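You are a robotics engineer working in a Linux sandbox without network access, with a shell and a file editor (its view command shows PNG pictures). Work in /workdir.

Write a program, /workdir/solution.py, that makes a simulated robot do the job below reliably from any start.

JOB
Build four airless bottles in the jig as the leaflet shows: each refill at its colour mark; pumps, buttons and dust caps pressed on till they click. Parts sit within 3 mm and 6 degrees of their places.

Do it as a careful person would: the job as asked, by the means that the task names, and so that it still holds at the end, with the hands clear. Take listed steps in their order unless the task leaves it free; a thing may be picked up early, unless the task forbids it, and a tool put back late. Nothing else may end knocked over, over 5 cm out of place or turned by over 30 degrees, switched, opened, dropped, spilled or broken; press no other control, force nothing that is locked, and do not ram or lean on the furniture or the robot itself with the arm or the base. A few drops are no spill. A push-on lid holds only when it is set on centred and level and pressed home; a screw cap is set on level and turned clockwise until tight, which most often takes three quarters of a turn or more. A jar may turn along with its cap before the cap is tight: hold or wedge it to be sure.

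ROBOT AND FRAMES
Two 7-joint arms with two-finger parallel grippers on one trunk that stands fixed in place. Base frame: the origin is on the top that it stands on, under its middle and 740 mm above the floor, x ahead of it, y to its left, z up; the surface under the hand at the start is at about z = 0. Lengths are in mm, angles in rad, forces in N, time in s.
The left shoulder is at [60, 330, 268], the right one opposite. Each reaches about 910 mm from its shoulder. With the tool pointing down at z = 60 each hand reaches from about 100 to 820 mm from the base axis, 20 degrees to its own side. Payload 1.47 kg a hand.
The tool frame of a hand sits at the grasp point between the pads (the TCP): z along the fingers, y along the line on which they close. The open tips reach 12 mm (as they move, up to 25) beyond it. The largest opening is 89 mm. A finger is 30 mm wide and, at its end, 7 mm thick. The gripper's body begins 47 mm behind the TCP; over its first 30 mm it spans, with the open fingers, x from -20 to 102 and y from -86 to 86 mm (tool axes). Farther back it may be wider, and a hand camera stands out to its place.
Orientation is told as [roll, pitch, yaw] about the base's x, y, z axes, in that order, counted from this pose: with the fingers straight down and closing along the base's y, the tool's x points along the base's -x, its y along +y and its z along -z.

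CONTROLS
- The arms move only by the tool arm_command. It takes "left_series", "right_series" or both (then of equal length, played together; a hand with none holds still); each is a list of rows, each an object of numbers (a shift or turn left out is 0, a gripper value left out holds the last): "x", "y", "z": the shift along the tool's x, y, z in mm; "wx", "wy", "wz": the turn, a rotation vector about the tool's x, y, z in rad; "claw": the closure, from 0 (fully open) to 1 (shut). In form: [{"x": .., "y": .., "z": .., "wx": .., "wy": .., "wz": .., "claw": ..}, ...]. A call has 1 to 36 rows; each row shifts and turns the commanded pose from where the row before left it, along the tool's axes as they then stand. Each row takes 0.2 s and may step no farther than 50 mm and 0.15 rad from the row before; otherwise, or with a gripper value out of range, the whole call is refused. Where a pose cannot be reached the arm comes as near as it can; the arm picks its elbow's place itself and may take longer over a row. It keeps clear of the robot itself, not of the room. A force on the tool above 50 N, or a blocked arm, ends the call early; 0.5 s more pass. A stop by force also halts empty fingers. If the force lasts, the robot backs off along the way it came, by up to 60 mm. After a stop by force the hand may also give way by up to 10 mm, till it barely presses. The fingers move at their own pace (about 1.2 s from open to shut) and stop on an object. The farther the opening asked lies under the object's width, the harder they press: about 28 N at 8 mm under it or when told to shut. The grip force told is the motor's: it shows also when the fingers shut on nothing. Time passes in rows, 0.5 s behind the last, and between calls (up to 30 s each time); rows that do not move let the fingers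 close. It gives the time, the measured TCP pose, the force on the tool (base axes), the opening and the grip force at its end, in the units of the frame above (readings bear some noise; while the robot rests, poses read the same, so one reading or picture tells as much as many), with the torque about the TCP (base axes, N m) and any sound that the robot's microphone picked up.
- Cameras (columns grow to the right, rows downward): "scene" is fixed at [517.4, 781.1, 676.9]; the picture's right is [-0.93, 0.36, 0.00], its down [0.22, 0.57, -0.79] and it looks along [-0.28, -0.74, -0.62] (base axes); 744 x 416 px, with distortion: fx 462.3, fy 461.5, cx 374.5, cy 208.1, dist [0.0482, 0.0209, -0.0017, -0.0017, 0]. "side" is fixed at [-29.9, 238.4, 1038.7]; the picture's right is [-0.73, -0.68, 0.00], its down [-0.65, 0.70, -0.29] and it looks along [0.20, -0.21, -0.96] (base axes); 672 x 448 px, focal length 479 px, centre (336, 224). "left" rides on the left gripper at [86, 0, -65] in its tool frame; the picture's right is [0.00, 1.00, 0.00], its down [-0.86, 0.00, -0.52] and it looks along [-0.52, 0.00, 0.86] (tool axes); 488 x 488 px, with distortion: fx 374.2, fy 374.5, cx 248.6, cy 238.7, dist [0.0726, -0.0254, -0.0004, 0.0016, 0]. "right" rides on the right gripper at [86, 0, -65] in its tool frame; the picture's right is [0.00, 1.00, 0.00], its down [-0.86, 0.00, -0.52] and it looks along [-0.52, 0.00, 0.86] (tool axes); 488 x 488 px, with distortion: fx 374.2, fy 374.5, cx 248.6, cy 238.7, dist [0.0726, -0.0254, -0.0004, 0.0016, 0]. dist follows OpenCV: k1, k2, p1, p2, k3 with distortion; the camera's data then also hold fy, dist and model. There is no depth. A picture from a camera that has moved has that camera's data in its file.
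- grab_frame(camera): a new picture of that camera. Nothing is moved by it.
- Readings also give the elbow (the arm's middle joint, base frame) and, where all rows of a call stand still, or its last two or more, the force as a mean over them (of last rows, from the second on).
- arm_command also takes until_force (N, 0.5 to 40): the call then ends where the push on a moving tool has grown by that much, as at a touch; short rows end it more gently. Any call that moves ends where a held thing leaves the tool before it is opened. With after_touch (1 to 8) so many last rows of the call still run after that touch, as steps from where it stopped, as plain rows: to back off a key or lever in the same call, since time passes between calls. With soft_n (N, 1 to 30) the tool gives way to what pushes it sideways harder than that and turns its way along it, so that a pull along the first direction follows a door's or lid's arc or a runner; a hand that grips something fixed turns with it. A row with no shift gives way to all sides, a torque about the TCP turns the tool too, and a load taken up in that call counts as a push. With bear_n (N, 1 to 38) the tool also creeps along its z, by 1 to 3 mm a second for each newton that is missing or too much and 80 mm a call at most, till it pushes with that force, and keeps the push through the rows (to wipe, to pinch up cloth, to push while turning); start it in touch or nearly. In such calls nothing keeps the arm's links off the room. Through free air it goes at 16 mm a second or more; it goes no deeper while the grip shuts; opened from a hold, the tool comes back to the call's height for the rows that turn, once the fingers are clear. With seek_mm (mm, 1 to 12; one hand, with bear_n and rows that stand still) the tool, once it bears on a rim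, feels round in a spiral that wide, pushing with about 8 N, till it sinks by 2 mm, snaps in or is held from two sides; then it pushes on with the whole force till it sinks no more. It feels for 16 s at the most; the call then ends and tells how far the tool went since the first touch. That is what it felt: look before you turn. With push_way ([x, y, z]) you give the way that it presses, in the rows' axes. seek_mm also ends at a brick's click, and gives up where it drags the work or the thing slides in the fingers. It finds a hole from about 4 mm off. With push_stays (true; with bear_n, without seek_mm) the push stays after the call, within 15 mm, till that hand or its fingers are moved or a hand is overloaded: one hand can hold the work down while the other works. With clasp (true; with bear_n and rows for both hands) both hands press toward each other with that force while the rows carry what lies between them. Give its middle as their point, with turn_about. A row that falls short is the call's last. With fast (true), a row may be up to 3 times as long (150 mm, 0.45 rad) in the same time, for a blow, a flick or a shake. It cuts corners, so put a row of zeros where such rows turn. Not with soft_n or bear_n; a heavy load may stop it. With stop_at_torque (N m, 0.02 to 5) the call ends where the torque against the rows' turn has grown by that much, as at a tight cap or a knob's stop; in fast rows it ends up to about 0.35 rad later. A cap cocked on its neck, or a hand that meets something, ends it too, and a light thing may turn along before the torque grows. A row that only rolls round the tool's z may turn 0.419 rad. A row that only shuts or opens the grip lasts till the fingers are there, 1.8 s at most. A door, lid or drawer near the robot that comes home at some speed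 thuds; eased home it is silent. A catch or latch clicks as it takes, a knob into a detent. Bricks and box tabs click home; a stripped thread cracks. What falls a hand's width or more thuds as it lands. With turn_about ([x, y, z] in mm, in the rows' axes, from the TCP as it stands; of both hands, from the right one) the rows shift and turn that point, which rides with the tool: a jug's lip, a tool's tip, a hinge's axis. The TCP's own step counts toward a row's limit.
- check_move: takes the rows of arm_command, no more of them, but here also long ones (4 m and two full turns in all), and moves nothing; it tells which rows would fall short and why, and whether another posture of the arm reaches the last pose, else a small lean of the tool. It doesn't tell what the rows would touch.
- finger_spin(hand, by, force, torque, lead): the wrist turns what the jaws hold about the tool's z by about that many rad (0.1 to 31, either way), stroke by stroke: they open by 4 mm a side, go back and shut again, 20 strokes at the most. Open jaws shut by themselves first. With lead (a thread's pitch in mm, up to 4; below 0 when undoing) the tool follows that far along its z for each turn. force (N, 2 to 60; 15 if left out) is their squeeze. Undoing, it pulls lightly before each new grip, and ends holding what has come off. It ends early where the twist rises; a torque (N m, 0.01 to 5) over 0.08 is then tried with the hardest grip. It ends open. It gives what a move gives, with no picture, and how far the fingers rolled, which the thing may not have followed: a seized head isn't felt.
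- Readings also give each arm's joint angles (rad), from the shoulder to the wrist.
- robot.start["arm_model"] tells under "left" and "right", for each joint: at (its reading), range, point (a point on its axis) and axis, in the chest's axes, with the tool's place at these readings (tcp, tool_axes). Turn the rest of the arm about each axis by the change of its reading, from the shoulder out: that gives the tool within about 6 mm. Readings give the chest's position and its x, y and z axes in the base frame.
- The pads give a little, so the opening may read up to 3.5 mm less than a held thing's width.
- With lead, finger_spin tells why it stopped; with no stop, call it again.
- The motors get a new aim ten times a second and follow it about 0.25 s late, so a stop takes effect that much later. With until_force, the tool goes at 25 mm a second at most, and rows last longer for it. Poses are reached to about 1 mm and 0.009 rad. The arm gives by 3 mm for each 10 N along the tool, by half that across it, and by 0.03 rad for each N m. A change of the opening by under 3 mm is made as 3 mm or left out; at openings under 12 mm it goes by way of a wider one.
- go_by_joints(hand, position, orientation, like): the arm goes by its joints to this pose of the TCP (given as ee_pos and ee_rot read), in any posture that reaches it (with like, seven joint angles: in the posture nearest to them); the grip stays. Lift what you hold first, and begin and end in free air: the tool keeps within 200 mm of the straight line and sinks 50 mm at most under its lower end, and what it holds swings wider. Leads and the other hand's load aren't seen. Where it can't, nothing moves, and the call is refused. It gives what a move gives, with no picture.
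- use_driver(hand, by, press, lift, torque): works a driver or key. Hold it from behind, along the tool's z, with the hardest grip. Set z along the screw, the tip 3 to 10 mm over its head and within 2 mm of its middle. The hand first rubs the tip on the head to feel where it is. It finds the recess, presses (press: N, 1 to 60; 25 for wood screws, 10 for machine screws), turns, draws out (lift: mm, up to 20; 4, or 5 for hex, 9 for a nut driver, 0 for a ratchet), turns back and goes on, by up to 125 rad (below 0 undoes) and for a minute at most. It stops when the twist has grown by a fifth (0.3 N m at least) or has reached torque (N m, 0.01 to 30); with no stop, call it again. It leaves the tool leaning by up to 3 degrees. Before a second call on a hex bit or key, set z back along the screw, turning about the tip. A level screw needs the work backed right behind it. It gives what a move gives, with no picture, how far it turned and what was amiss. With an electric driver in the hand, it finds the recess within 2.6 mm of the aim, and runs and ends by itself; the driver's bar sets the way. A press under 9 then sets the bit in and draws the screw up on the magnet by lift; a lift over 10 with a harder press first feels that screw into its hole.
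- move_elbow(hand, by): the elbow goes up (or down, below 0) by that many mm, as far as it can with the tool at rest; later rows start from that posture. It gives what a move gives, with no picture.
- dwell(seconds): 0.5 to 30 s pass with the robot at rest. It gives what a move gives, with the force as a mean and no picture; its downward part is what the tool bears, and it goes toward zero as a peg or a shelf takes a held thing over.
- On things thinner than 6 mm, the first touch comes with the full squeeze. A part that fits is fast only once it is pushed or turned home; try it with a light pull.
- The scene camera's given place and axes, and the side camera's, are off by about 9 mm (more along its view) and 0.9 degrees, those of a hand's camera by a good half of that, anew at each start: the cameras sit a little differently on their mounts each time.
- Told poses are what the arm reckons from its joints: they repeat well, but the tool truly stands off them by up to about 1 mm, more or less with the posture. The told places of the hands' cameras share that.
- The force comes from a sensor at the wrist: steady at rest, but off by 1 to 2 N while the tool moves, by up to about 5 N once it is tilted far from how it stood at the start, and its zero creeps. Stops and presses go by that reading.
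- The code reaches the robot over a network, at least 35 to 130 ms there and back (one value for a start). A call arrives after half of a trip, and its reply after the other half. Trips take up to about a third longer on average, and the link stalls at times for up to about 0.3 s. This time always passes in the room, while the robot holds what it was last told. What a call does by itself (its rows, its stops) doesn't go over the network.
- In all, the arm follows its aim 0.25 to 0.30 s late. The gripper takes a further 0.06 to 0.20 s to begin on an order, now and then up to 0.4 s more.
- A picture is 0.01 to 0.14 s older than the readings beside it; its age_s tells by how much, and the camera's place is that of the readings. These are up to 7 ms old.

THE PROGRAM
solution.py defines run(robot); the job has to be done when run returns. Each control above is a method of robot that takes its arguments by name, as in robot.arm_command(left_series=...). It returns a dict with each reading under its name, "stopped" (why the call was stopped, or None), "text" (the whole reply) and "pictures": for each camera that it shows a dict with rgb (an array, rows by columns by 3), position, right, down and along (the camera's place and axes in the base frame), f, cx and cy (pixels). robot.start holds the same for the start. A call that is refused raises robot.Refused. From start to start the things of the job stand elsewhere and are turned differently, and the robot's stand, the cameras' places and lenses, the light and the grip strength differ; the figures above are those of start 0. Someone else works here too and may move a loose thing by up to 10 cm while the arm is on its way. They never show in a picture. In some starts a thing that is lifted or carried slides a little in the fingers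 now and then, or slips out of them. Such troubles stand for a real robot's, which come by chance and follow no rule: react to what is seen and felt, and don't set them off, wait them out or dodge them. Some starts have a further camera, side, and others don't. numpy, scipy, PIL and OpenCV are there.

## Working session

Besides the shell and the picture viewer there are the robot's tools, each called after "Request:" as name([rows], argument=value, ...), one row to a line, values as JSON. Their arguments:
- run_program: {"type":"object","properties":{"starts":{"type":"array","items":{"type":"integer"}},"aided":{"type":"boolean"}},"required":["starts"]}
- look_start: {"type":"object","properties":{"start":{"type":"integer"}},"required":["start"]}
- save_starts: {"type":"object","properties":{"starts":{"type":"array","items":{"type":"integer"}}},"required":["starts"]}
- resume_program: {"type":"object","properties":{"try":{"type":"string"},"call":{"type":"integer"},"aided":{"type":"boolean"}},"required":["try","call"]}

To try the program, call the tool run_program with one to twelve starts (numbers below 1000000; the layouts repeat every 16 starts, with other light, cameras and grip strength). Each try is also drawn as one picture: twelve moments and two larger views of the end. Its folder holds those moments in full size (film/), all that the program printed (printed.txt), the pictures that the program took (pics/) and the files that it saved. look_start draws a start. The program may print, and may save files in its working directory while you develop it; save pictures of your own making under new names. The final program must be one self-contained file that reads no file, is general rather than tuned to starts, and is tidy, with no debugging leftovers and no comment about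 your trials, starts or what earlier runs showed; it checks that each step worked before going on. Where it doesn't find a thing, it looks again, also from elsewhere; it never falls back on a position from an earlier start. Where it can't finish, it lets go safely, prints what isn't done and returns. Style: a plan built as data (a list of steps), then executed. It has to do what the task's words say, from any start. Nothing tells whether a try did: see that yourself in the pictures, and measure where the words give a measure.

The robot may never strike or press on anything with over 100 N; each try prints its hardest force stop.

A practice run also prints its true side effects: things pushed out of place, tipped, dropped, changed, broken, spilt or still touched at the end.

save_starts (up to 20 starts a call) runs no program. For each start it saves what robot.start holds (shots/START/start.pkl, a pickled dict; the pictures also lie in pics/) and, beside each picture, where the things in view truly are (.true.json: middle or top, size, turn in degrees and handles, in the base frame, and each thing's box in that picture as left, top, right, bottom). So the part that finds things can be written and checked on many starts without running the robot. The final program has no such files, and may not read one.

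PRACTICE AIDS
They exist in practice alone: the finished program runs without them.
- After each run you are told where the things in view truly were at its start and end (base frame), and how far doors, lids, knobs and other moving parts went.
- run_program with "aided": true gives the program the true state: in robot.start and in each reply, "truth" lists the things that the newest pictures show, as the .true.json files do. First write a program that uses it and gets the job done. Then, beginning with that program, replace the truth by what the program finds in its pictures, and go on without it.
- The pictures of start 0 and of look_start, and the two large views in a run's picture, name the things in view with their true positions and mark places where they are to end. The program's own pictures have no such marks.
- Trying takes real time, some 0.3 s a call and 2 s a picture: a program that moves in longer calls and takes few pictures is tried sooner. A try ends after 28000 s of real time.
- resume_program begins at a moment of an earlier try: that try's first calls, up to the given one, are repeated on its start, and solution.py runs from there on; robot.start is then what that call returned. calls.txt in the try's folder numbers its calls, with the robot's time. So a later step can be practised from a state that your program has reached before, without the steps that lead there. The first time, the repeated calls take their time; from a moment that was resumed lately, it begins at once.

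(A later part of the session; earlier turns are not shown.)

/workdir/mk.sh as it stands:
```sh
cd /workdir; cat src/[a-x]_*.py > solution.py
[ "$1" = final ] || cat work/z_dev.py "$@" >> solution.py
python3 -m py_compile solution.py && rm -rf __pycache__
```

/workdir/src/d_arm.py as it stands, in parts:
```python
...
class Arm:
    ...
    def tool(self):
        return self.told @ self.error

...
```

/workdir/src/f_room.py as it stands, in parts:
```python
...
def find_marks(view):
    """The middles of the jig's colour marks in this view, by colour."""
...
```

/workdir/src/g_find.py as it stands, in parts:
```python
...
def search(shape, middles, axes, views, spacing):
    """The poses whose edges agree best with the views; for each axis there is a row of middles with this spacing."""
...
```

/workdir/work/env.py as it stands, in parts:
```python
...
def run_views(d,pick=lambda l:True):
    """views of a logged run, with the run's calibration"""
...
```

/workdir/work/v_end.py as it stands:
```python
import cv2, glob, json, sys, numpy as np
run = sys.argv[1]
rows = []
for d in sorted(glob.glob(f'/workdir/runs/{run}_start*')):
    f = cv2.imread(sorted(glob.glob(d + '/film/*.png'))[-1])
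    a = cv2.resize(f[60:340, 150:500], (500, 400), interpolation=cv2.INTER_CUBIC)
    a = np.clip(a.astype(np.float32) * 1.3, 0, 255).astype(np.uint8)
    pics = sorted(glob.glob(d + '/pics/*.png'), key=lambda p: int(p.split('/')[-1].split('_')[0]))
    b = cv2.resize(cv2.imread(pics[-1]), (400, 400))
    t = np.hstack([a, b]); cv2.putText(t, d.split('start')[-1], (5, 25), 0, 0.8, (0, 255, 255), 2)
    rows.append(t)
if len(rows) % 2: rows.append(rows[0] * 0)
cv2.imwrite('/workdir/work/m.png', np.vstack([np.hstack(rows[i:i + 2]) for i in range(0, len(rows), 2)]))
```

View /workdir/work/m.png

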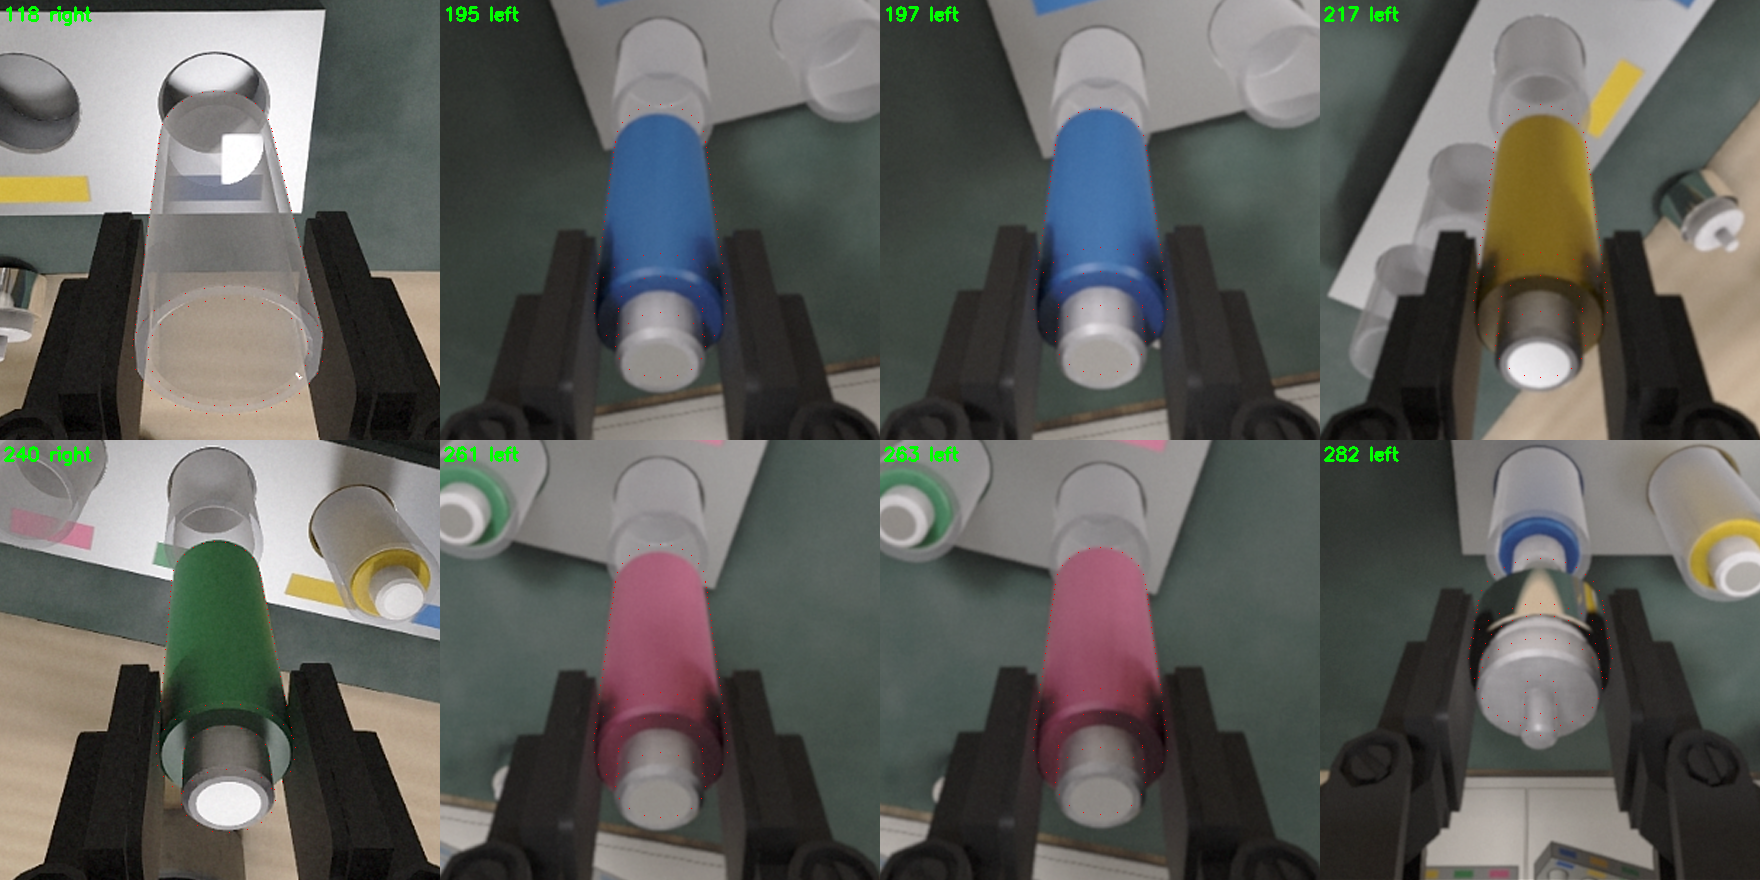

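```bash
cd /workdir; cat > work/t_h3.py <<'E'
import re,glob,numpy as np,sys
np.set_printoptions(suppress=True,precision=2,linewidth=170)
for f in sorted(glob.glob('/workdir/runs/0[34]*_start*/out.txt')):
    if '032' in f or '033' in f: continue
    R={}; cur=None
    for l in open(f):
        m=re.search(r'> insert Move\((\w+) (shell|refill).*pitch (\d+)',l)
        if m: cur=(m[1],m[2]) if int(m[3])<2 else None
        elif '> insert' in l: cur=None
        m=re.search(r'< measure_hold \[[^\]]*\] \w+\[([^\]]*)\]\[([^\]]*)\]\w*\(([\d.]+)',l)
        if m and cur:
            c=np.array(m[1].split(),float); a=np.array(m[2].split(),float)
            R.setdefault(cur[0],[]).append((c[0],c[2]-(40 if cur[1]=='shell' else 45),a[0]*57,float(m[3]))); cur=None
    print(f.split('/')[-2],*[f"{h[0]} n{len(v)} {np.median(v,0)}" for h,v in sorted(R.items())])
E
python3 work/t_h3.py; cat > work/t_h4.py <<'E'
exec(open('/workdir/work/env.py').read())
W,rig,V=run_views(sys.argv[1],lambda l:'measure_workplace' in l['stack'])
for v in V:
    k=sum(len(s) for s in find_marks(v).values())
    if k: print(v.n,v.log['hand'],k,(v.eye-W.jig[:3,3]).round(0),'toolz',v.tool[:3,2],'x',v.tool[:3,0])
E
python3 work/t_h4.py 047_start311
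```

```text
030_start36 l n5 [-0.1  -0.3  -0.57  0.83] r n4 [-0.2   1.4   0.    0.65]
030_start37 l n8 [ 0.15 -1.1  -0.57  0.72]
030_start39 l n7 [-0.7 -0.1  0.   0.7] r n1 [ 0.1  -0.1  -0.57  0.8 ]
030_start42 l n5 [-0.5  -0.4  -0.57  0.79] r n3 [-0.3   0.3   0.    0.57]
030_start47 l n5 [ 0.3  -0.3   0.    0.77] r n3 [0.1  0.6  0.   0.71]
030_start77 l n6 [ 0.15 -1.35 -0.57  0.8 ] r n2 [-0.15 -0.65  0.29  0.7 ]
031_start36 l n7 [-0.5  -0.6   0.    0.82] r n1 [ 0.4  -0.6   0.    0.66]
031_start38 l n5 [-0.1  -0.3   0.    0.74] r n3 [0.4  0.2  0.   0.83]
031_start46 l n5 [-0.6   0.2   0.    0.83] r n3 [-0.7   0.8   0.57  0.69]
031_start48 l n4 [-0.1  -0.05 -0.57  0.8 ] r n4 [-0.05 -0.15  0.    0.7 ]
031_start77 l n5 [-0.4  -0.8  -0.57  0.71] r n3 [-0.8  -0.1   0.    0.67]
031_start93 l n5 [-0.2  -0.3   0.    0.83] r n3 [ 0.3  -0.2  -0.57  0.7 ]
036_start216 l n3 [-1.   -0.1   0.    0.85] r n3 [ 0.2  -0.1   0.    0.65]
039_start216 l n4 [-0.9  -0.75  0.    0.84] r n3 [-0.2  0.   0.   0.7]
039_start221 l n5 [-0.4  -0.2   0.    0.83] r n3 [ 0.2 -0.3  0.   0.7]
039_start232 l n4 [-1.   -0.35 -0.29  0.81] r n3 [ 0.4  -0.3   0.    0.68]
041_start220 l n3 [-0.6   0.1   0.    0.85] r n4 [ 0.4  -0.25  0.    0.66]
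041_start248 l n4 [-0.7  0.3  0.   0.8] r n3 [0.   0.   0.   0.69]
042_start248 l n4 [-0.75  0.05 -0.29  0.76] r n3 [0.1  0.1  0.   0.68]
047_start311 l n3 [-1.4  -0.1   1.71  0.57] r n5 [0.1  0.4  0.   0.73]
047_start312 l n6 [-0.05 -0.2   0.    0.76] r n1 [ 0.6  -0.4   0.57  0.74]
047_start313 l n7 [-0.4 -0.5  0.   0.8] r n1 [ 0.8  -0.5   0.    0.68]
047_start314 l n8 [ 0.25 -0.3   0.    0.71]
5 left 4 [-25. 101. 419.] toolz [-0.51  0.   -0.86] x [-0.86 -0.    0.51]
7 left 4 [-116.   35.  252.] toolz [-0.09  0.03 -1.  ] x [-0.95  0.29  0.1 ]
9 left 3 [ -9.   1. 207.] toolz [-0.37 -0.31 -0.88] x [-0.67 -0.57  0.48]
12 left 4 [  23. -130.  194.] toolz [-0.02  0.1  -0.99] x [ 0.22 -0.97 -0.1 ]
14 left 4 [ 60. -23. 318.] toolz [ 0.28 -0.1  -0.96] x [ 0.9  -0.32  0.3 ]
16 left 4 [ 32.  69. 180.] toolz [ 0.05  0.09 -0.99] x [0.5  0.86 0.1 ]
18 left 4 [-55. 174. 249.] toolz [ 0.03 -0.1  -0.99] x [-0.27  0.96 -0.1 ]
21 left 4 [ -6.   5. 267.] toolz [ 0.16  0.46 -0.88] x [0.28 0.83 0.48]
25 left 3 [ 52.  76. 308.] toolz [ 0.    0.51 -0.86] x [-0.    0.86  0.51]
27 left 2 [-110.   76.  308.] toolz [ 0.26  0.44 -0.86] x [0.43 0.74 0.51]
29 left 1 [-107.  236.  309.] toolz [ 0.    0.51 -0.86] x [-0.01  0.86  0.51]
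31 left 1 [ 49. 236. 309.] toolz [ 0.26  0.45 -0.85] x [0.43 0.74 0.52]
47 right 4 [-112.   29.  237.] toolz [-0.1   0.03 -0.99] x [-0.95  0.3   0.1 ]
49 right 3 [ -8.  -5. 190.] toolz [-0.37 -0.31 -0.88] x [-0.67 -0.57  0.48]
53 right 4 [ 90. -84. 178.] toolz [-0.08  0.07 -0.99] x [ 0.73 -0.68 -0.1 ]
55 right 4 [ 60.  23. 302.] toolz [ 0.28  0.07 -0.96] x [0.92 0.25 0.29]
57 right 4 [ 43.  54. 164.] toolz [ 0.07  0.07 -1.  ] x [0.73 0.67 0.1 ]
59 right 4 [-141.  108.  235.] toolz [ 0.08 -0.06 -0.99] x [-0.76  0.64 -0.1 ]
61 right 4 [ -8.   8. 250.] toolz [ 0.15  0.45 -0.88] x [0.29 0.83 0.48]
72 right 1 [  51. -234.  292.] toolz [ 0.44 -0.26 -0.86] x [ 0.74 -0.43  0.51]
76 right 3 [-110.  -76.  291.] toolz [ 0.51 -0.01 -0.86] x [ 0.86 -0.    0.51]
78 right 3 [ 48. -78. 292.] toolz [ 0.44  0.26 -0.86] x [0.74 0.43 0.51]
```

```bash
cd /workdir; bash mk.sh final; cmp solution.py snap/solution_c9a_final.py && echo identical
```

```text
identical
```

Request:
run_program(starts=[315,316,317,318,319,320])

```text
start 315: the program ran to its end; ended at 1170 s after 826 calls; force stops 0; side effects: none; picture: runs/048_start315/film.png
truly, at the start (base frame, mm): outer shell middle [168.0, 197.0, 37.0], turned 120.0 degrees; serum refill middle [412.0, 277.0, 50.0], turned 116.0 degrees; outer shell middle [378.0, -19.0, 47.0], turned 130.0 degrees; serum refill middle [212.0, 271.0, 50.0], turned 28.0 degrees; outer shell middle [385.0, 126.0, 47.0], turned 170.0 degrees; serum refill middle [500.0, 339.0, 50.0], turned -95.0 degrees; outer shell middle [460.0, 112.0, 47.0], turned 14.0 degrees; serum refill middle [357.0, 306.0, 50.0], turned -94.0 degrees; airless pump middle [170.0, -26.0, 23.0], turned -129.0 degrees; push button middle [190.0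, -125.0, 19.0], turned 84.0 degrees; dust cap middle [162.0, -284.0, 16.0], turned -90.0 degrees; airless pump middle [373.0, 48.0, 28.0], turned -14.0 degrees; push button middle [492.0, 65.0, 19.0], turned -42.0 degrees; dust cap middle [382.0, -401.0, 27.0], turned 27.0 degrees; airless pump middle [394.0, -130.0, 28.0], turned 167.0 degrees; push button middle [457.0, -233.0, 19.0], turned -120.0 degrees
truly, at the end (base frame, mm): outer shell middle [290.0, 113.0, 53.0], turned 107.0 degrees; serum refill middle [291.0, 113.0, 60.0], turned 84.0 degrees; outer shell middle [291.0, -73.0, 53.0], turned 86.0 degrees; serum refill middle [290.0, 51.0, 60.0], turned -18.0 degrees; outer shell middle [290.0, -11.0, 53.0], turned -100.0 degrees; serum refill middle [291.0, -11.0, 60.0], turned -110.0 degrees; outer shell middle [290.0, 51.0, 53.0], turned -27.0 degrees; serum refill middle [291.0, -72.0, 60.0], turned -150.0 degrees; airless pump middle [290.0, 113.0, 108.0], turned 121.0 degrees; push button middle [291.0, -73.0, 128.0], turned -92.0 degrees; dust cap middle [290.0, 113.0, 125.0], turned 76.0 degrees; airless pump middle [290.0, -11.0, 108.0], turned -14.0 degrees; push button middle [290.0, -11.0, 128.0], turned -89.0 degrees; dust cap middle [290.0, -11.0, 125.0], turned 57.0 degrees; airless pump middle [291.0, -73.0, 108.0], turned -177.0 degrees; push button middle [290.0, 113.0, 128.0], turned -90.0 degrees
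fit the button of bottle 1: the right arm was stopped (right hand): the held thing left the tool; the commanded pose is now the measured one

start 316: the program ran to its end; ended at 901 s after 643 calls; force stops 0; side effects: none; picture: runs/048_start316/film.png
truly, at the start (base frame, mm): outer shell middle [162.0, 210.0, 37.0], turned -174.0 degrees; serum refill middle [371.0, 327.0, 50.0], turned 44.0 degrees; outer shell middle [393.0, -113.0, 47.0], turned 133.0 degrees; serum refill middle [171.0, 340.0, 40.0], turned 58.0 degrees; outer shell middle [373.0, 152.0, 47.0], turned -106.0 degrees; serum refill middle [456.0, 295.0, 50.0], turned -90.0 degrees; outer shell middle [476.0, -4.0, 47.0], turned 104.0 degrees; serum refill middle [304.0, 332.0, 50.0], turned -46.0 degrees; airless pump middle [234.0, -342.0, 28.0], turned 15.0 degrees; push button middle [220.0, -245.0, 19.0], turned 119.0 degrees; dust cap middle [204.0, -102.0, 27.0], turned -26.0 degrees; airless pump middle [381.0, -60.0, 28.0], turned 176.0 degrees; push button middle [434.0, -312.0, 19.0], turned -60.0 degrees; dust cap middle [419.0, -406.0, 27.0], turned 129.0 degrees; airless pump middle [272.0, -147.0, 28.0], turned 80.0 degrees; push button middle [315.0, -318.0, 19.0], turned 15.0 degrees
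truly, at the end (base frame, mm): outer shell middle [291.0, 112.0, 53.0], turned 171.0 degrees; serum refill middle [291.0, 113.0, 60.0], turned 13.0 degrees; outer shell middle [291.0, -73.0, 53.0], turned 147.0 degrees; serum refill middle [290.0, 51.0, 60.0], turned 16.0 degrees; outer shell middle [290.0, -12.0, 53.0], turned -48.0 degrees; serum refill middle [289.0, -11.0, 60.0], turned -119.0 degrees; outer shell middle [290.0, 50.0, 53.0], turned 148.0 degrees; serum refill middle [291.0, -74.0, 60.0], turned -107.0 degrees; airless pump middle [291.0, 112.0, 108.0], turned -149.0 degrees; push button middle [291.0, -73.0, 128.0], turned -91.0 degrees; dust cap middle [291.0, -73.0, 125.0], turned -41.0 degrees; airless pump middle [290.0, 50.0, 108.0], turned -169.0 degrees; push button middle [290.0, 112.0, 128.0], turned -90.0 degrees; dust cap middle [290.0, 50.0, 125.0], turned -171.0 degrees; airless pump middle [291.0, -73.0, 108.0], turned 79.0 degrees; push button middle [290.0, -12.0, 128.0], turned -90.0 degrees

start 317: the program ran to its end; ended at 1323 s after 937 calls; force stops 0; side effects: none; picture: runs/048_start317/film.png
truly, at the start (base frame, mm): outer shell middle [159.0, 212.0, 47.0], turned -34.0 degrees; serum refill middle [360.0, 448.0, 50.0], turned 28.0 degrees; outer shell middle [344.0, 116.0, 47.0], turned 35.0 degrees; serum refill middle [97.0, 413.0, 13.0], turned 93.0 degrees; outer shell middle [309.0, 239.0, 47.0], turned 55.0 degrees; serum refill middle [440.0, 449.0, 50.0], turned 79.0 degrees; outer shell middle [239.0, 348.0, 47.0], turned -22.0 degrees; serum refill middle [265.0, 419.0, 50.0], turned -87.0 degrees; airless pump middle [207.0, -46.0, 28.0], turned -52.0 degrees; push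 button middle [113.0, 53.0, 9.0], turned 116.0 degrees; dust cap middle [118.0, -173.0, 17.0], turned 149.0 degrees; airless pump middle [341.0, 61.0, 28.0], turned -89.0 degrees; push button middle [411.0, -73.0, 19.0], turned -95.0 degrees; dust cap middle [230.0, -232.0, 27.0], turned 170.0 degrees; airless pump middle [428.0, 272.0, 28.0], turned 171.0 degrees; push button middle [415.0, -224.0, 19.0], turned 161.0 degrees
truly, at the end (base frame, mm): outer shell middle [240.0, 138.0, 53.0], turned -19.0 degrees; serum refill middle [239.0, 262.0, 60.0], turned -3.0 degrees; outer shell middle [239.0, 77.0, 53.0], turned -11.0 degrees; serum refill middle [239.0, 200.0, 60.0], turned 106.0 degrees; outer shell middle [239.0, 201.0, 53.0], turned -19.0 degrees; serum refill middle [240.0, 138.0, 60.0], turned 38.0 degrees; outer shell middle [240.0, 262.0, 53.0], turned 6.0 degrees; serum refill middle [239.0, 77.0, 60.0], turned -133.0 degrees; airless pump middle [240.0, 138.0, 108.0], turned -36.0 degrees; push button middle [239.0, 77.0, 128.0], turned -92.0 degrees; dust cap middle [239.0, 77.0, 125.0], turned -166.0 degrees; airless pump middle [239.0, 77.0, 108.0], turned -88.0 degrees; push button middle [240.0, 138.0, 128.0], turned -88.0 degrees; dust cap middle [240.0, 138.0, 125.0], turned -100.0 degrees; airless pump middle [239.0, 201.0, 108.0], turned 141.0 degrees; push button middle [240.0, 262.0, 128.0], turned -89.0 degrees
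fit the pump of bottle 1: the pump is not where it was seen

start 318: the program ran to its end; ended at 999 s after 696 calls; force stops 0; side effects: none; picture: runs/048_start318/film.png
truly, at the start (base frame, mm): outer shell middle [233.0, 305.0, 47.0], turned -162.0 degrees; serum refill middle [344.0, 443.0, 50.0], turned -2.0 degrees; outer shell middle [480.0, 138.0, 47.0], turned 126.0 degrees; serum refill middle [189.0, 382.0, 50.0], turned -61.0 degrees; outer shell middle [398.0, 270.0, 47.0], turned 127.0 degrees; serum refill middle [455.0, 371.0, 50.0], turned -179.0 degrees; outer shell middle [463.0, 266.0, 47.0], turned 67.0 degrees; serum refill middle [324.0, 395.0, 50.0], turned -90.0 degrees; airless pump middle [225.0, -285.0, 28.0], turned -18.0 degrees; push button middle [197.0, 61.0, 19.0], turned 139.0 degrees; dust cap middle [208.0, -53.0, 27.0], turned 114.0 degrees; airless pump middle [279.0, -50.0, 28.0], turned 36.0 degrees; push button middle [408.0, -307.0, 19.0], turned -127.0 degrees; dust cap middle [353.0, -310.0, 27.0], turned 24.0 degrees; airless pump middle [468.0, 39.0, 28.0], turned -5.0 degrees; push button middle [496.0, -223.0, 19.0], turned -172.0 degrees
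truly, at the end (base frame, mm): outer shell middle [290.0, 151.0, 53.0], turned -177.0 degrees; serum refill middle [291.0, 214.0, 60.0], turned 13.0 degrees; outer shell middle [291.0, 28.0, 53.0], turned 96.0 degrees; serum refill middle [290.0, 151.0, 60.0], turned 106.0 degrees; outer shell middle [290.0, 89.0, 53.0], turned 96.0 degrees; serum refill middle [290.0, 89.0, 60.0], turned 149.0 degrees; outer shell middle [290.0, 214.0, 53.0], turned 99.0 degrees; serum refill middle [291.0, 28.0, 60.0], turned -150.0 degrees; airless pump middle [290.0, 214.0, 108.0], turned 14.0 degrees; push button middle [291.0, 28.0, 128.0], turned -89.0 degrees; dust cap middle [291.0, 28.0, 125.0], turned 174.0 degrees; airless pump middle [291.0, 28.0, 108.0], turned 36.0 degrees; push button middle [290.0, 214.0, 128.0], turned -90.0 degrees; dust cap middle [290.0, 151.0, 125.0], turned 69.0 degrees; airless pump middle [290.0, 151.0, 108.0], turned -5.0 degrees; push button middle [290.0, 151.0, 128.0], turned -91.0 degrees

start 319: the program ran to its end; ended at 909 s after 654 calls; force stops 0; side effects: none; picture: runs/048_start319/film.png
truly, at the start (base frame, mm): outer shell middle [108.0, 50.0, 37.0], turned 159.0 degrees; serum refill middle [320.0, 275.0, 50.0], turned 153.0 degrees; outer shell middle [385.0, 35.0, 47.0], turned 156.0 degrees; serum refill middle [211.0, 292.0, 50.0], turned -83.0 degrees; outer shell middle [321.0, -104.0, 47.0], turned -59.0 degrees; serum refill middle [456.0, 290.0, 50.0], turned 103.0 degrees; outer shell middle [244.0, 144.0, 47.0], turned 8.0 degrees; serum refill middle [274.0, 245.0, 50.0], turned -90.0 degrees; airless pump middle [150.0, -10.0, 28.0], turned -53.0 degrees; push button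 middle [160.0, -277.0, 19.0], turned 42.0 degrees; dust cap middle [161.0, -81.0, 27.0], turned 110.0 degrees; airless pump middle [405.0, -209.0, 28.0], turned 133.0 degrees; push button middle [355.0, -450.0, 19.0], turned 107.0 degrees; dust cap middle [264.0, -387.0, 27.0], turned -160.0 degrees; airless pump middle [436.0, -129.0, 28.0], turned -21.0 degrees; push button middle [352.0, -343.0, 19.0], turned 12.0 degrees
truly, at the end (base frame, mm): outer shell middle [240.0, -60.0, 53.0], turned 69.0 degrees; serum refill middle [241.0, 64.0, 60.0], turned 112.0 degrees; outer shell middle [240.0, 64.0, 53.0], turned 172.0 degrees; serum refill middle [240.0, 1.0, 60.0], turned -66.0 degrees; outer shell middle [241.0, -122.0, 53.0], turned -43.0 degrees; serum refill middle [241.0, -60.0, 60.0], turned 30.0 degrees; outer shell middle [240.0, 1.0, 53.0], turned -37.0 degrees; serum refill middle [241.0, -123.0, 60.0], turned -77.0 degrees; airless pump middle [241.0, -122.0, 108.0], turned -38.0 degrees; push button middle [241.0, -122.0, 128.0], turned -89.0 degrees; dust cap middle [241.0, -122.0, 125.0], turned 35.0 degrees; airless pump middle [240.0, 64.0, 108.0], turned 119.0 degrees; push button middle [240.0, 64.0, 128.0], turned -89.0 degrees; dust cap middle [240.0, 1.0, 125.0], turned -56.0 degrees; airless pump middle [240.0, 1.0, 108.0], turned -36.0 degrees; push button middle [240.0, 1.0, 128.0], turned -90.0 degrees

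start 320: the program ran to its end; ended at 1533 s after 1047 calls; force stops 0; side effects: none; picture: runs/048_start320/film.png
truly, at the start (base frame, mm): outer shell middle [168.0, 251.0, 37.0], turned 32.0 degrees; serum refill middle [355.0, 424.0, 50.0], turned 123.0 degrees; outer shell middle [484.0, 225.0, 47.0], turned 118.0 degrees; serum refill middle [138.0, 420.0, 13.0], turned -91.0 degrees; outer shell middle [457.0, 166.0, 47.0], turned 3.0 degrees; serum refill middle [445.0, 365.0, 50.0], turned -105.0 degrees; outer shell middle [361.0, 50.0, 47.0], turned -78.0 degrees; serum refill middle [301.0, 367.0, 50.0], turned -80.0 degrees; airless pump middle [175.0, -270.0, 23.0], turned -171.0 degrees; push button middle [196.0, 55.0, 19.0], turned -53.0 degrees; dust cap middle [212.0, 119.0, 27.0], turned 22.0 degrees; airless pump middle [480.0, -7.0, 28.0], turned 165.0 degrees; push button middle [327.0, -206.0, 19.0], turned -148.0 degrees; dust cap middle [395.0, -128.0, 27.0], turned 180.0 degrees; airless pump middle [426.0, 79.0, 28.0], turned -158.0 degrees; push button middle [335.0, -267.0, 19.0], turned 165.0 degrees
truly, at the end (base frame, mm): outer shell middle [290.0, 151.0, 53.0], turned 76.0 degrees; serum refill middle [289.0, 213.0, 60.0], turned 75.0 degrees; outer shell middle [290.0, 212.0, 53.0], turned 133.0 degrees; serum refill middle [290.0, 151.0, 60.0], turned -97.0 degrees; outer shell middle [290.0, 89.0, 53.0], turned 18.0 degrees; serum refill middle [289.0, 89.0, 60.0], turned -150.0 degrees; outer shell middle [289.0, 27.0, 53.0], turned -63.0 degrees; serum refill middle [289.0, 26.0, 60.0], turned -94.0 degrees; airless pump middle [290.0, 212.0, 108.0], turned 38.0 degrees; push button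 middle [289.0, 27.0, 128.0], turned -91.0 degrees; dust cap middle [289.0, 27.0, 125.0], turned -127.0 degrees; airless pump middle [290.0, 151.0, 108.0], turned -180.0 degrees; push button middle [290.0, 151.0, 128.0], turned -90.0 degrees; dust cap middle [290.0, 89.0, 125.0], turned -150.0 degrees; airless pump middle [290.0, 89.0, 108.0], turned -177.0 degrees; push button middle [290.0, 212.0, 128.0], turned -90.0 degrees
fit the refill of bottle 3: the left arm was stopped (left hand): the held thing left the tool; the commanded pose is now the measured one
fit the pump of bottle 1: the pump is not where it was seen
```

```bash
cd /workdir; python3 work/v_end.py 048
```

```text
(no output)
```

View /workdir/work/m.png

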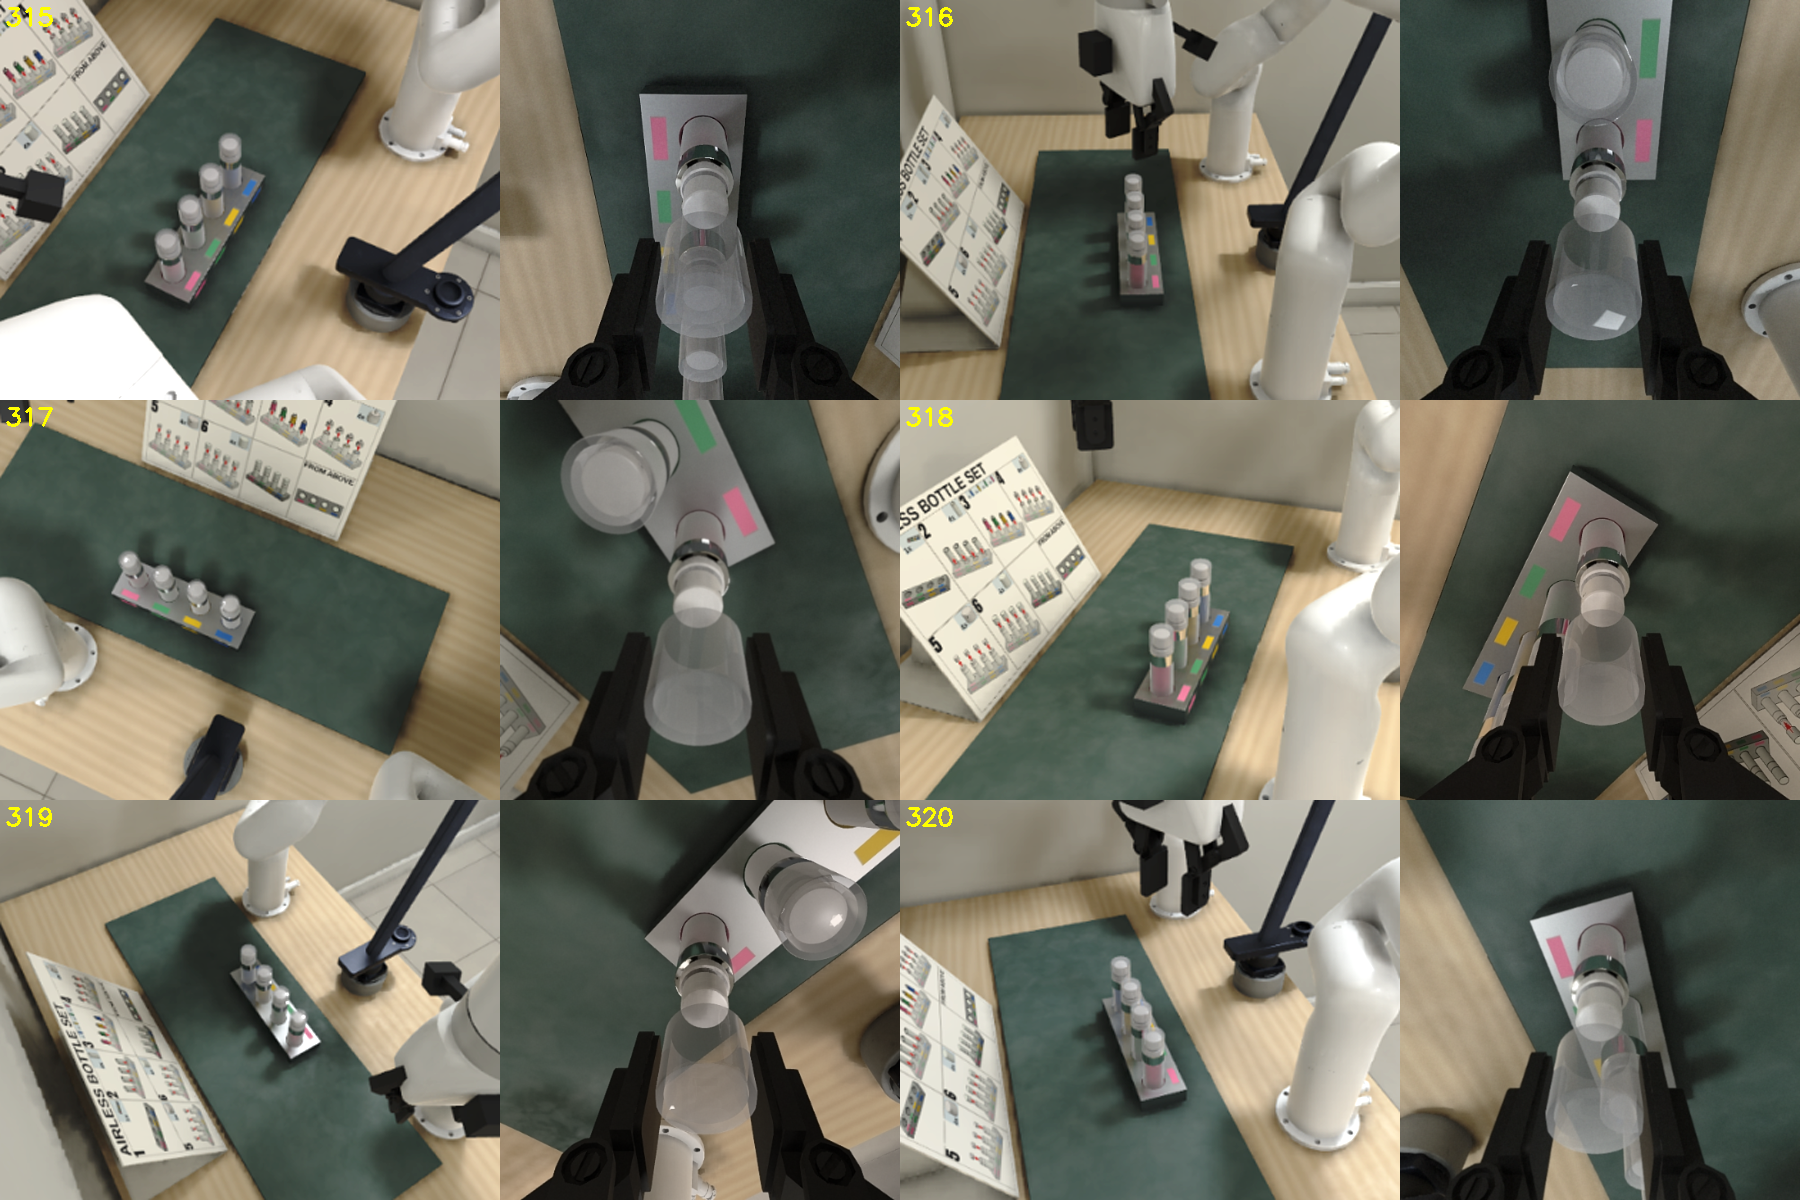

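Request:
run_program(starts=[321,322,323,324,325,326])

```text
start 321: the program ran to its end; ended at 1075 s after 746 calls; force stops 0; side effects: none; picture: runs/049_start321/film.png
truly, at the start (base frame, mm): outer shell middle [164.0, 224.0, 37.0], turned 137.0 degrees; serum refill middle [382.0, 229.0, 50.0], turned 14.0 degrees; outer shell middle [370.0, -178.0, 47.0], turned -26.0 degrees; serum refill middle [238.0, 230.0, 50.0], turned 159.0 degrees; outer shell middle [390.0, -81.0, 47.0], turned -91.0 degrees; serum refill middle [431.0, 203.0, 50.0], turned -144.0 degrees; outer shell middle [414.0, 142.0, 47.0], turned -18.0 degrees; serum refill middle [330.0, 241.0, 50.0], turned -96.0 degrees; airless pump middle [206.0, -39.0, 28.0], turned -164.0 degrees; push button middle [207.0, -269.0, 19.0], turned 104.0 degrees; dust cap middle [196.0, -473.0, 27.0], turned -114.0 degrees; airless pump middle [391.0, 58.0, 28.0], turned 77.0 degrees; push button middle [371.0, -473.0, 19.0], turned -151.0 degrees; dust cap middle [492.0, -472.0, 27.0], turned 173.0 degrees; airless pump middle [428.0, -129.0, 28.0], turned 79.0 degrees; push button middle [495.0, -340.0, 19.0], turned 60.0 degrees
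truly, at the end (base frame, mm): outer shell middle [290.0, 14.0, 53.0], turned 108.0 degrees; serum refill middle [289.0, 14.0, 60.0], turned 89.0 degrees; outer shell middle [290.0, -172.0, 53.0], turned -41.0 degrees; serum refill middle [289.0, -49.0, 60.0], turned 174.0 degrees; outer shell middle [290.0, -110.0, 53.0], turned -120.0 degrees; serum refill middle [290.0, -110.0, 60.0], turned -156.0 degrees; outer shell middle [289.0, -49.0, 53.0], turned -62.0 degrees; serum refill middle [289.0, -172.0, 60.0], turned -152.0 degrees; airless pump middle [290.0, -110.0, 108.0], turned -133.0 degrees; push button middle [290.0, -172.0, 128.0], turned -89.0 degrees; dust cap middle [289.0, -49.0, 125.0], turned 6.0 degrees; airless pump middle [289.0, -49.0, 108.0], turned 48.0 degrees; push button middle [290.0, 14.0, 128.0], turned -90.0 degrees; dust cap middle [290.0, 14.0, 125.0], turned -127.0 degrees; airless pump middle [290.0, -172.0, 108.0], turned 51.0 degrees; push button middle [290.0, -110.0, 128.0], turned -89.0 degrees
fit the dust cap of bottle 2: the dust cap is not where it was seen

start 322: the program ran to its end; ended at 1411 s after 1033 calls; force stops 0; side effects: none; picture: runs/049_start322/film.png
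truly, at the start (base frame, mm): outer shell middle [255.0, 382.0, 47.0], turned -180.0 degrees; serum refill middle [346.0, 282.0, 50.0], turned 162.0 degrees; outer shell middle [324.0, 220.0, 47.0], turned -90.0 degrees; serum refill middle [163.0, 263.0, 40.0], turned 154.0 degrees; outer shell middle [444.0, 154.0, 47.0], turned 52.0 degrees; serum refill middle [434.0, 299.0, 50.0], turned 149.0 degrees; outer shell middle [372.0, 16.0, 47.0], turned -116.0 degrees; serum refill middle [317.0, 344.0, 50.0], turned -81.0 degrees; airless pump middle [172.0, -52.0, 23.0], turned 6.0 degrees; push button middle [207.0, -378.0, 19.0], turned -105.0 degrees; dust cap middle [189.0, -294.0, 27.0], turned -23.0 degrees; airless pump middle [485.0, 14.0, 28.0], turned 99.0 degrees; push button middle [324.0, -331.0, 19.0], turned -99.0 degrees; dust cap middle [433.0, -396.0, 27.0], turned 114.0 degrees; airless pump middle [452.0, -127.0, 28.0], turned 174.0 degrees; push button middle [375.0, -206.0, 19.0], turned -147.0 degrees
truly, at the end (base frame, mm): outer shell middle [290.0, 113.0, 53.0], turned -149.0 degrees; serum refill middle [290.0, 113.0, 60.0], turned 135.0 degrees; outer shell middle [291.0, 52.0, 53.0], turned -58.0 degrees; serum refill middle [290.0, 52.0, 60.0], turned 7.0 degrees; outer shell middle [291.0, -10.0, 53.0], turned -37.0 degrees; serum refill middle [291.0, -10.0, 60.0], turned 104.0 degrees; outer shell middle [291.0, -73.0, 53.0], turned -69.0 degrees; serum refill middle [290.0, -73.0, 60.0], turned -46.0 degrees; airless pump middle [290.0, 113.0, 108.0], turned -24.0 degrees; push button middle [290.0, 113.0, 128.0], turned -90.0 degrees; dust cap middle [291.0, -10.0, 125.0], turned 40.0 degrees; airless pump middle [291.0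, 52.0, 108.0], turned 85.0 degrees; push button middle [291.0, -10.0, 128.0], turned -91.0 degrees; dust cap middle [290.0, 113.0, 125.0], turned -171.0 degrees; airless pump middle [291.0, -73.0, 108.0], turned 174.0 degrees; push button middle [291.0, -73.0, 128.0], turned -88.0 degrees
fit the refill of bottle 1: the left arm was stopped in row 5 (left hand): the held thing left the tool; the commanded pose is now the measured one
fit the pump of bottle 4: the left arm was stopped in row 6 (left hand): the held thing left the tool; the commanded pose is now the measured one
fit the pump of bottle 4: the left arm was stopped in row 6 (left hand): the held thing left the tool; the commanded pose is now the measured one

start 323: the program ran to its end; ended at 1044 s after 762 calls; force stops 0; side effects: none; picture: runs/049_start323/film.png
truly, at the start (base frame, mm): outer shell middle [158.0, 268.0, 37.0], turned -130.0 degrees; serum refill middle [405.0, 374.0, 50.0], turned 26.0 degrees; outer shell middle [378.0, 186.0, 47.0], turned 174.0 degrees; serum refill middle [175.0, 407.0, 40.0], turned -157.0 degrees; outer shell middle [447.0, 127.0, 47.0], turned 80.0 degrees; serum refill middle [490.0, 371.0, 50.0], turned -73.0 degrees; outer shell middle [385.0, 270.0, 47.0], turned 45.0 degrees; serum refill middle [343.0, 392.0, 50.0], turned 12.0 degrees; airless pump middle [167.0, 104.0, 22.0], turned 139.0 degrees; push button middle [205.0, 25.0, 19.0], turned -67.0 degrees; dust cap middle [251.0, -272.0, 27.0], turned -115.0 degrees; airless pump middle [482.0, 9.0, 28.0], turned -127.0 degrees; push button middle [349.0, -130.0, 19.0], turned -159.0 degrees; dust cap middle [406.0, -264.0, 27.0], turned 81.0 degrees; airless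 pump middle [394.0, 14.0, 28.0], turned -106.0 degrees; push button middle [345.0, -205.0, 19.0], turned -4.0 degrees
truly, at the end (base frame, mm): outer shell middle [290.0, 213.0, 53.0], turned -160.0 degrees; serum refill middle [290.0, 213.0, 60.0], turned -7.0 degrees; outer shell middle [290.0, 26.0, 53.0], turned -172.0 degrees; serum refill middle [289.0, 151.0, 60.0], turned 0.0 degrees; outer shell middle [289.0, 89.0, 53.0], turned 6.0 degrees; serum refill middle [289.0, 89.0, 60.0], turned -98.0 degrees; outer shell middle [289.0, 151.0, 53.0], turned 0.0 degrees; serum refill middle [290.0, 27.0, 60.0], turned -15.0 degrees; airless pump middle [290.0, 213.0, 108.0], turned 105.0 degrees; push button middle [290.0, 26.0, 128.0], turned -88.0 degrees; dust cap middle [290.0, 26.0, 125.0], turned -40.0 degrees; airless pump middle [289.0, 151.0, 108.0], turned -127.0 degrees; push button middle [289.0, 89.0, 128.0], turned -89.0 degrees; dust cap middle [289.0, 151.0, 125.0], turned 140.0 degrees; airless pump middle [289.0, 89.0, 108.0], turned -120.0 degrees; push button middle [290.0, 213.0, 128.0], turned -88.0 degrees

start 324: the program ran to its end; ended at 1158 s after 853 calls; force stops 0; side effects: none; picture: runs/049_start324/film.png
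truly, at the start (base frame, mm): outer shell middle [207.0, 111.0, 47.0], turned 131.0 degrees; serum refill middle [406.0, 364.0, 50.0], turned -146.0 degrees; outer shell middle [431.0, 97.0, 47.0], turned -60.0 degrees; serum refill middle [229.0, 441.0, 50.0], turned -34.0 degrees; outer shell middle [385.0, 272.0, 47.0], turned 118.0 degrees; serum refill middle [497.0, 395.0, 50.0], turned 38.0 degrees; outer shell middle [271.0, 306.0, 47.0], turned 168.0 degrees; serum refill middle [343.0, 393.0, 50.0], turned 44.0 degrees; airless pump middle [207.0, -228.0, 28.0], turned 22.0 degrees; push button middle [208.0, -61.0, 19.0], turned -55.0 degrees; dust cap middle [217.0, -299.0, 27.0], turned 116.0 degrees; airless pump middle [453.0, 175.0, 28.0], turned -157.0 degrees; push button middle [363.0, -282.0, 19.0], turned -179.0 degrees; dust cap middle [364.0, -228.0, 27.0], turned 28.0 degrees; airless pump middle [380.0, 164.0, 28.0], turned 6.0 degrees; push button middle [284.0, -115.0, 19.0], turned -33.0 degrees
truly, at the end (base frame, mm): outer shell middle [291.0, 28.0, 53.0], turned 148.0 degrees; serum refill middle [290.0, 213.0, 60.0], turned -134.0 degrees; outer shell middle [291.0, 89.0, 53.0], turned -1.0 degrees; serum refill middle [291.0, 151.0, 60.0], turned -125.0 degrees; outer shell middle [290.0, 151.0, 53.0], turned 133.0 degrees; serum refill middle [291.0, 90.0, 60.0], turned -25.0 degrees; outer shell middle [290.0, 213.0, 53.0], turned -162.0 degrees; serum refill middle [291.0, 28.0, 60.0], turned 16.0 degrees; airless pump middle [290.0, 213.0, 108.0], turned 97.0 degrees; push button middle [291.0, 28.0, 128.0], turned -89.0 degrees; dust cap middle [290.0, 213.0, 125.0], turned -154.0 degrees; airless pump middle [291.0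, 89.0, 108.0], turned 173.0 degrees; push button middle [290.0, 151.0, 128.0], turned -89.0 degrees; dust cap middle [291.0, 28.0, 125.0], turned 28.0 degrees; airless pump middle [291.0, 28.0, 108.0], turned -23.0 degrees; push button middle [291.0, 89.0, 128.0], turned -89.0 degrees
fit the button of bottle 4: the button is not where it was seen

start 325: the program ran to its end; ended at 1180 s after 855 calls; force stops 0; side effects: none; picture: runs/049_start325/film.png
truly, at the start (base frame, mm): outer shell middle [204.0, 471.0, 47.0], turned -65.0 degrees; serum refill middle [404.0, 360.0, 50.0], turned -79.0 degrees; outer shell middle [402.0, 107.0, 47.0], turned -91.0 degrees; serum refill middle [235.0, 363.0, 50.0], turned 87.0 degrees; outer shell middle [460.0, 118.0, 47.0], turned -112.0 degrees; serum refill middle [556.0, 358.0, 13.0], turned -92.0 degrees; outer shell middle [445.0, 26.0, 47.0], turned 171.0 degrees; serum refill middle [316.0, 406.0, 50.0], turned -169.0 degrees; airless pump middle [170.0, -203.0, 18.0], turned -72.0 degrees; push button middle [190.0, -52.0, 19.0], turned 60.0 degrees; dust cap middle [164.0, -127.0, 17.0], turned -90.0 degrees; airless pump middle [282.0, -63.0, 28.0], turned 33.0 degrees; push button middle [369.0, -200.0, 19.0], turned -178.0 degrees; dust cap middle [375.0, -153.0, 27.0], turned -165.0 degrees; airless pump middle [355.0, 200.0, 28.0], turned 95.0 degrees; push button middle [442.0, -154.0, 19.0], turned 37.0 degrees
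truly, at the end (base frame, mm): outer shell middle [290.0, 213.0, 53.0], turned -78.0 degrees; serum refill middle [290.0, 212.0, 60.0], turned -108.0 degrees; outer shell middle [290.0, 28.0, 53.0], turned -90.0 degrees; serum refill middle [290.0, 151.0, 60.0], turned 75.0 degrees; outer shell middle [290.0, 151.0, 53.0], turned -97.0 degrees; serum refill middle [289.0, 90.0, 60.0], turned -7.0 degrees; outer shell middle [290.0, 89.0, 53.0], turned -160.0 degrees; serum refill middle [290.0, 28.0, 60.0], turned 149.0 degrees; airless pump middle [290.0, 213.0, 108.0], turned -26.0 degrees; push button middle [290.0, 28.0, 128.0], turned -89.0 degrees; dust cap middle [290.0, 151.0, 125.0], turned -84.0 degrees; airless pump middle [290.0, 28.0, 108.0], turned 63.0 degrees; push button middle [290.0, 151.0, 128.0], turned -90.0 degrees; dust cap middle [290.0, 28.0, 125.0], turned -135.0 degrees; airless pump middle [290.0, 89.0, 108.0], turned 65.0 degrees; push button middle [290.0, 89.0, 128.0], turned -91.0 degrees

start 326: the program ran to its end; ended at 1301 s after 911 calls; force stops 0; side effects: none; picture: runs/049_start326/film.png
truly, at the start (base frame, mm): outer shell middle [221.0, 242.0, 47.0], turned -43.0 degrees; serum refill middle [463.0, 234.0, 50.0], turned 64.0 degrees; outer shell middle [396.0, -43.0, 47.0], turned 171.0 degrees; serum refill middle [237.0, 193.0, 50.0], turned 93.0 degrees; outer shell middle [442.0, 35.0, 47.0], turned 26.0 degrees; serum refill middle [571.0, 165.0, 13.0], turned -92.0 degrees; outer shell middle [360.0, 58.0, 47.0], turned -156.0 degrees; serum refill middle [312.0, 182.0, 50.0], turned -68.0 degrees; airless pump middle [203.0, -273.0, 28.0], turned 140.0 degrees; push button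 middle [202.0, -162.0, 19.0], turned -39.0 degrees; airless pump middle [377.0, -109.0, 28.0], turned -106.0 degrees; push button middle [299.0, -401.0, 19.0], turned -76.0 degrees; dust cap middle [421.0, -495.0, 27.0], turned 148.0 degrees; airless pump middle [457.0, -78.0, 28.0], turned -131.0 degrees; push button middle [481.0, -489.0, 19.0], turned -22.0 degrees; dust cap middle [420.0, -368.0, 27.0], turned 20.0 degrees
truly, at the end (base frame, mm): outer shell middle [290.0, 13.0, 53.0], turned -43.0 degrees; serum refill middle [291.0, 13.0, 60.0], turned 22.0 degrees; outer shell middle [291.0, -172.0, 53.0], turned -175.0 degrees; serum refill middle [291.0, -49.0, 60.0], turned 123.0 degrees; outer shell middle [291.0, -48.0, 53.0], turned 9.0 degrees; serum refill middle [290.0, -111.0, 60.0], turned -28.0 degrees; outer shell middle [290.0, -111.0, 53.0], turned -156.0 degrees; serum refill middle [291.0, -172.0, 60.0], turned -85.0 degrees; airless pump middle [291.0, -48.0, 108.0], turned -71.0 degrees; push button middle [291.0, -172.0, 128.0], turned -89.0 degrees; airless pump middle [291.0, -172.0, 108.0], turned -97.0 degrees; push button middle [290.0, -111.0, 128.0], turned -91.0 degrees; dust cap middle [291.0, -48.0, 125.0], turned -122.0 degrees; airless pump middle [290.0, -111.0, 108.0], turned -145.0 degrees; push button middle [290.0, 13.0, 128.0], turned -91.0 degrees; dust cap middle [290.0, -111.0, 125.0], turned -10.0 degrees
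fit the pump of bottle 1: the pump is not where it was seen
```

```bash
cd /workdir; python3 work/v_end.py 049; cmp solution.py runs/049_start326/solution.py && echo same; grep -n "open(\|pickle\|truth\|import " solution.py; echo slips; grep -c "left the tool" runs/04[3489]_start*/printed.txt | grep -v ":0"; echo moved; grep -c "not where" runs/04[3489]_start*/printed.txt | grep -v ":0"; echo other; grep -v "left the tool\|not where" runs/04[3489]_start*/printed.txt
```

```text
same
8:import itertools
9:import math
10:from collections.abc import Callable
11:from contextlib import suppress
12:from dataclasses import dataclass, field
13:from functools import lru_cache
15:import cv2
16:import numpy as np
17:from scipy import ndimage, optimize
18:from scipy.spatial.transform import Rotation
slips
runs/043_start301/printed.txt:1
runs/044_start309/printed.txt:4
runs/044_start310/printed.txt:2
runs/048_start315/printed.txt:1
runs/048_start320/printed.txt:1
runs/049_start322/printed.txt:3
moved
runs/043_start303/printed.txt:1
runs/043_start304/printed.txt:1
runs/044_start306/printed.txt:1
runs/044_start307/printed.txt:1
runs/048_start317/printed.txt:1
runs/048_start320/printed.txt:1
runs/049_start321/printed.txt:1
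runs/049_start324/printed.txt:1
runs/049_start326/printed.txt:1
other
runs/044_start311/printed.txt:fit the shell of bottle 1: the shell doesn't go in
runs/044_start311/printed.txt:fit the refill of bottle 1: the refill doesn't go in
```

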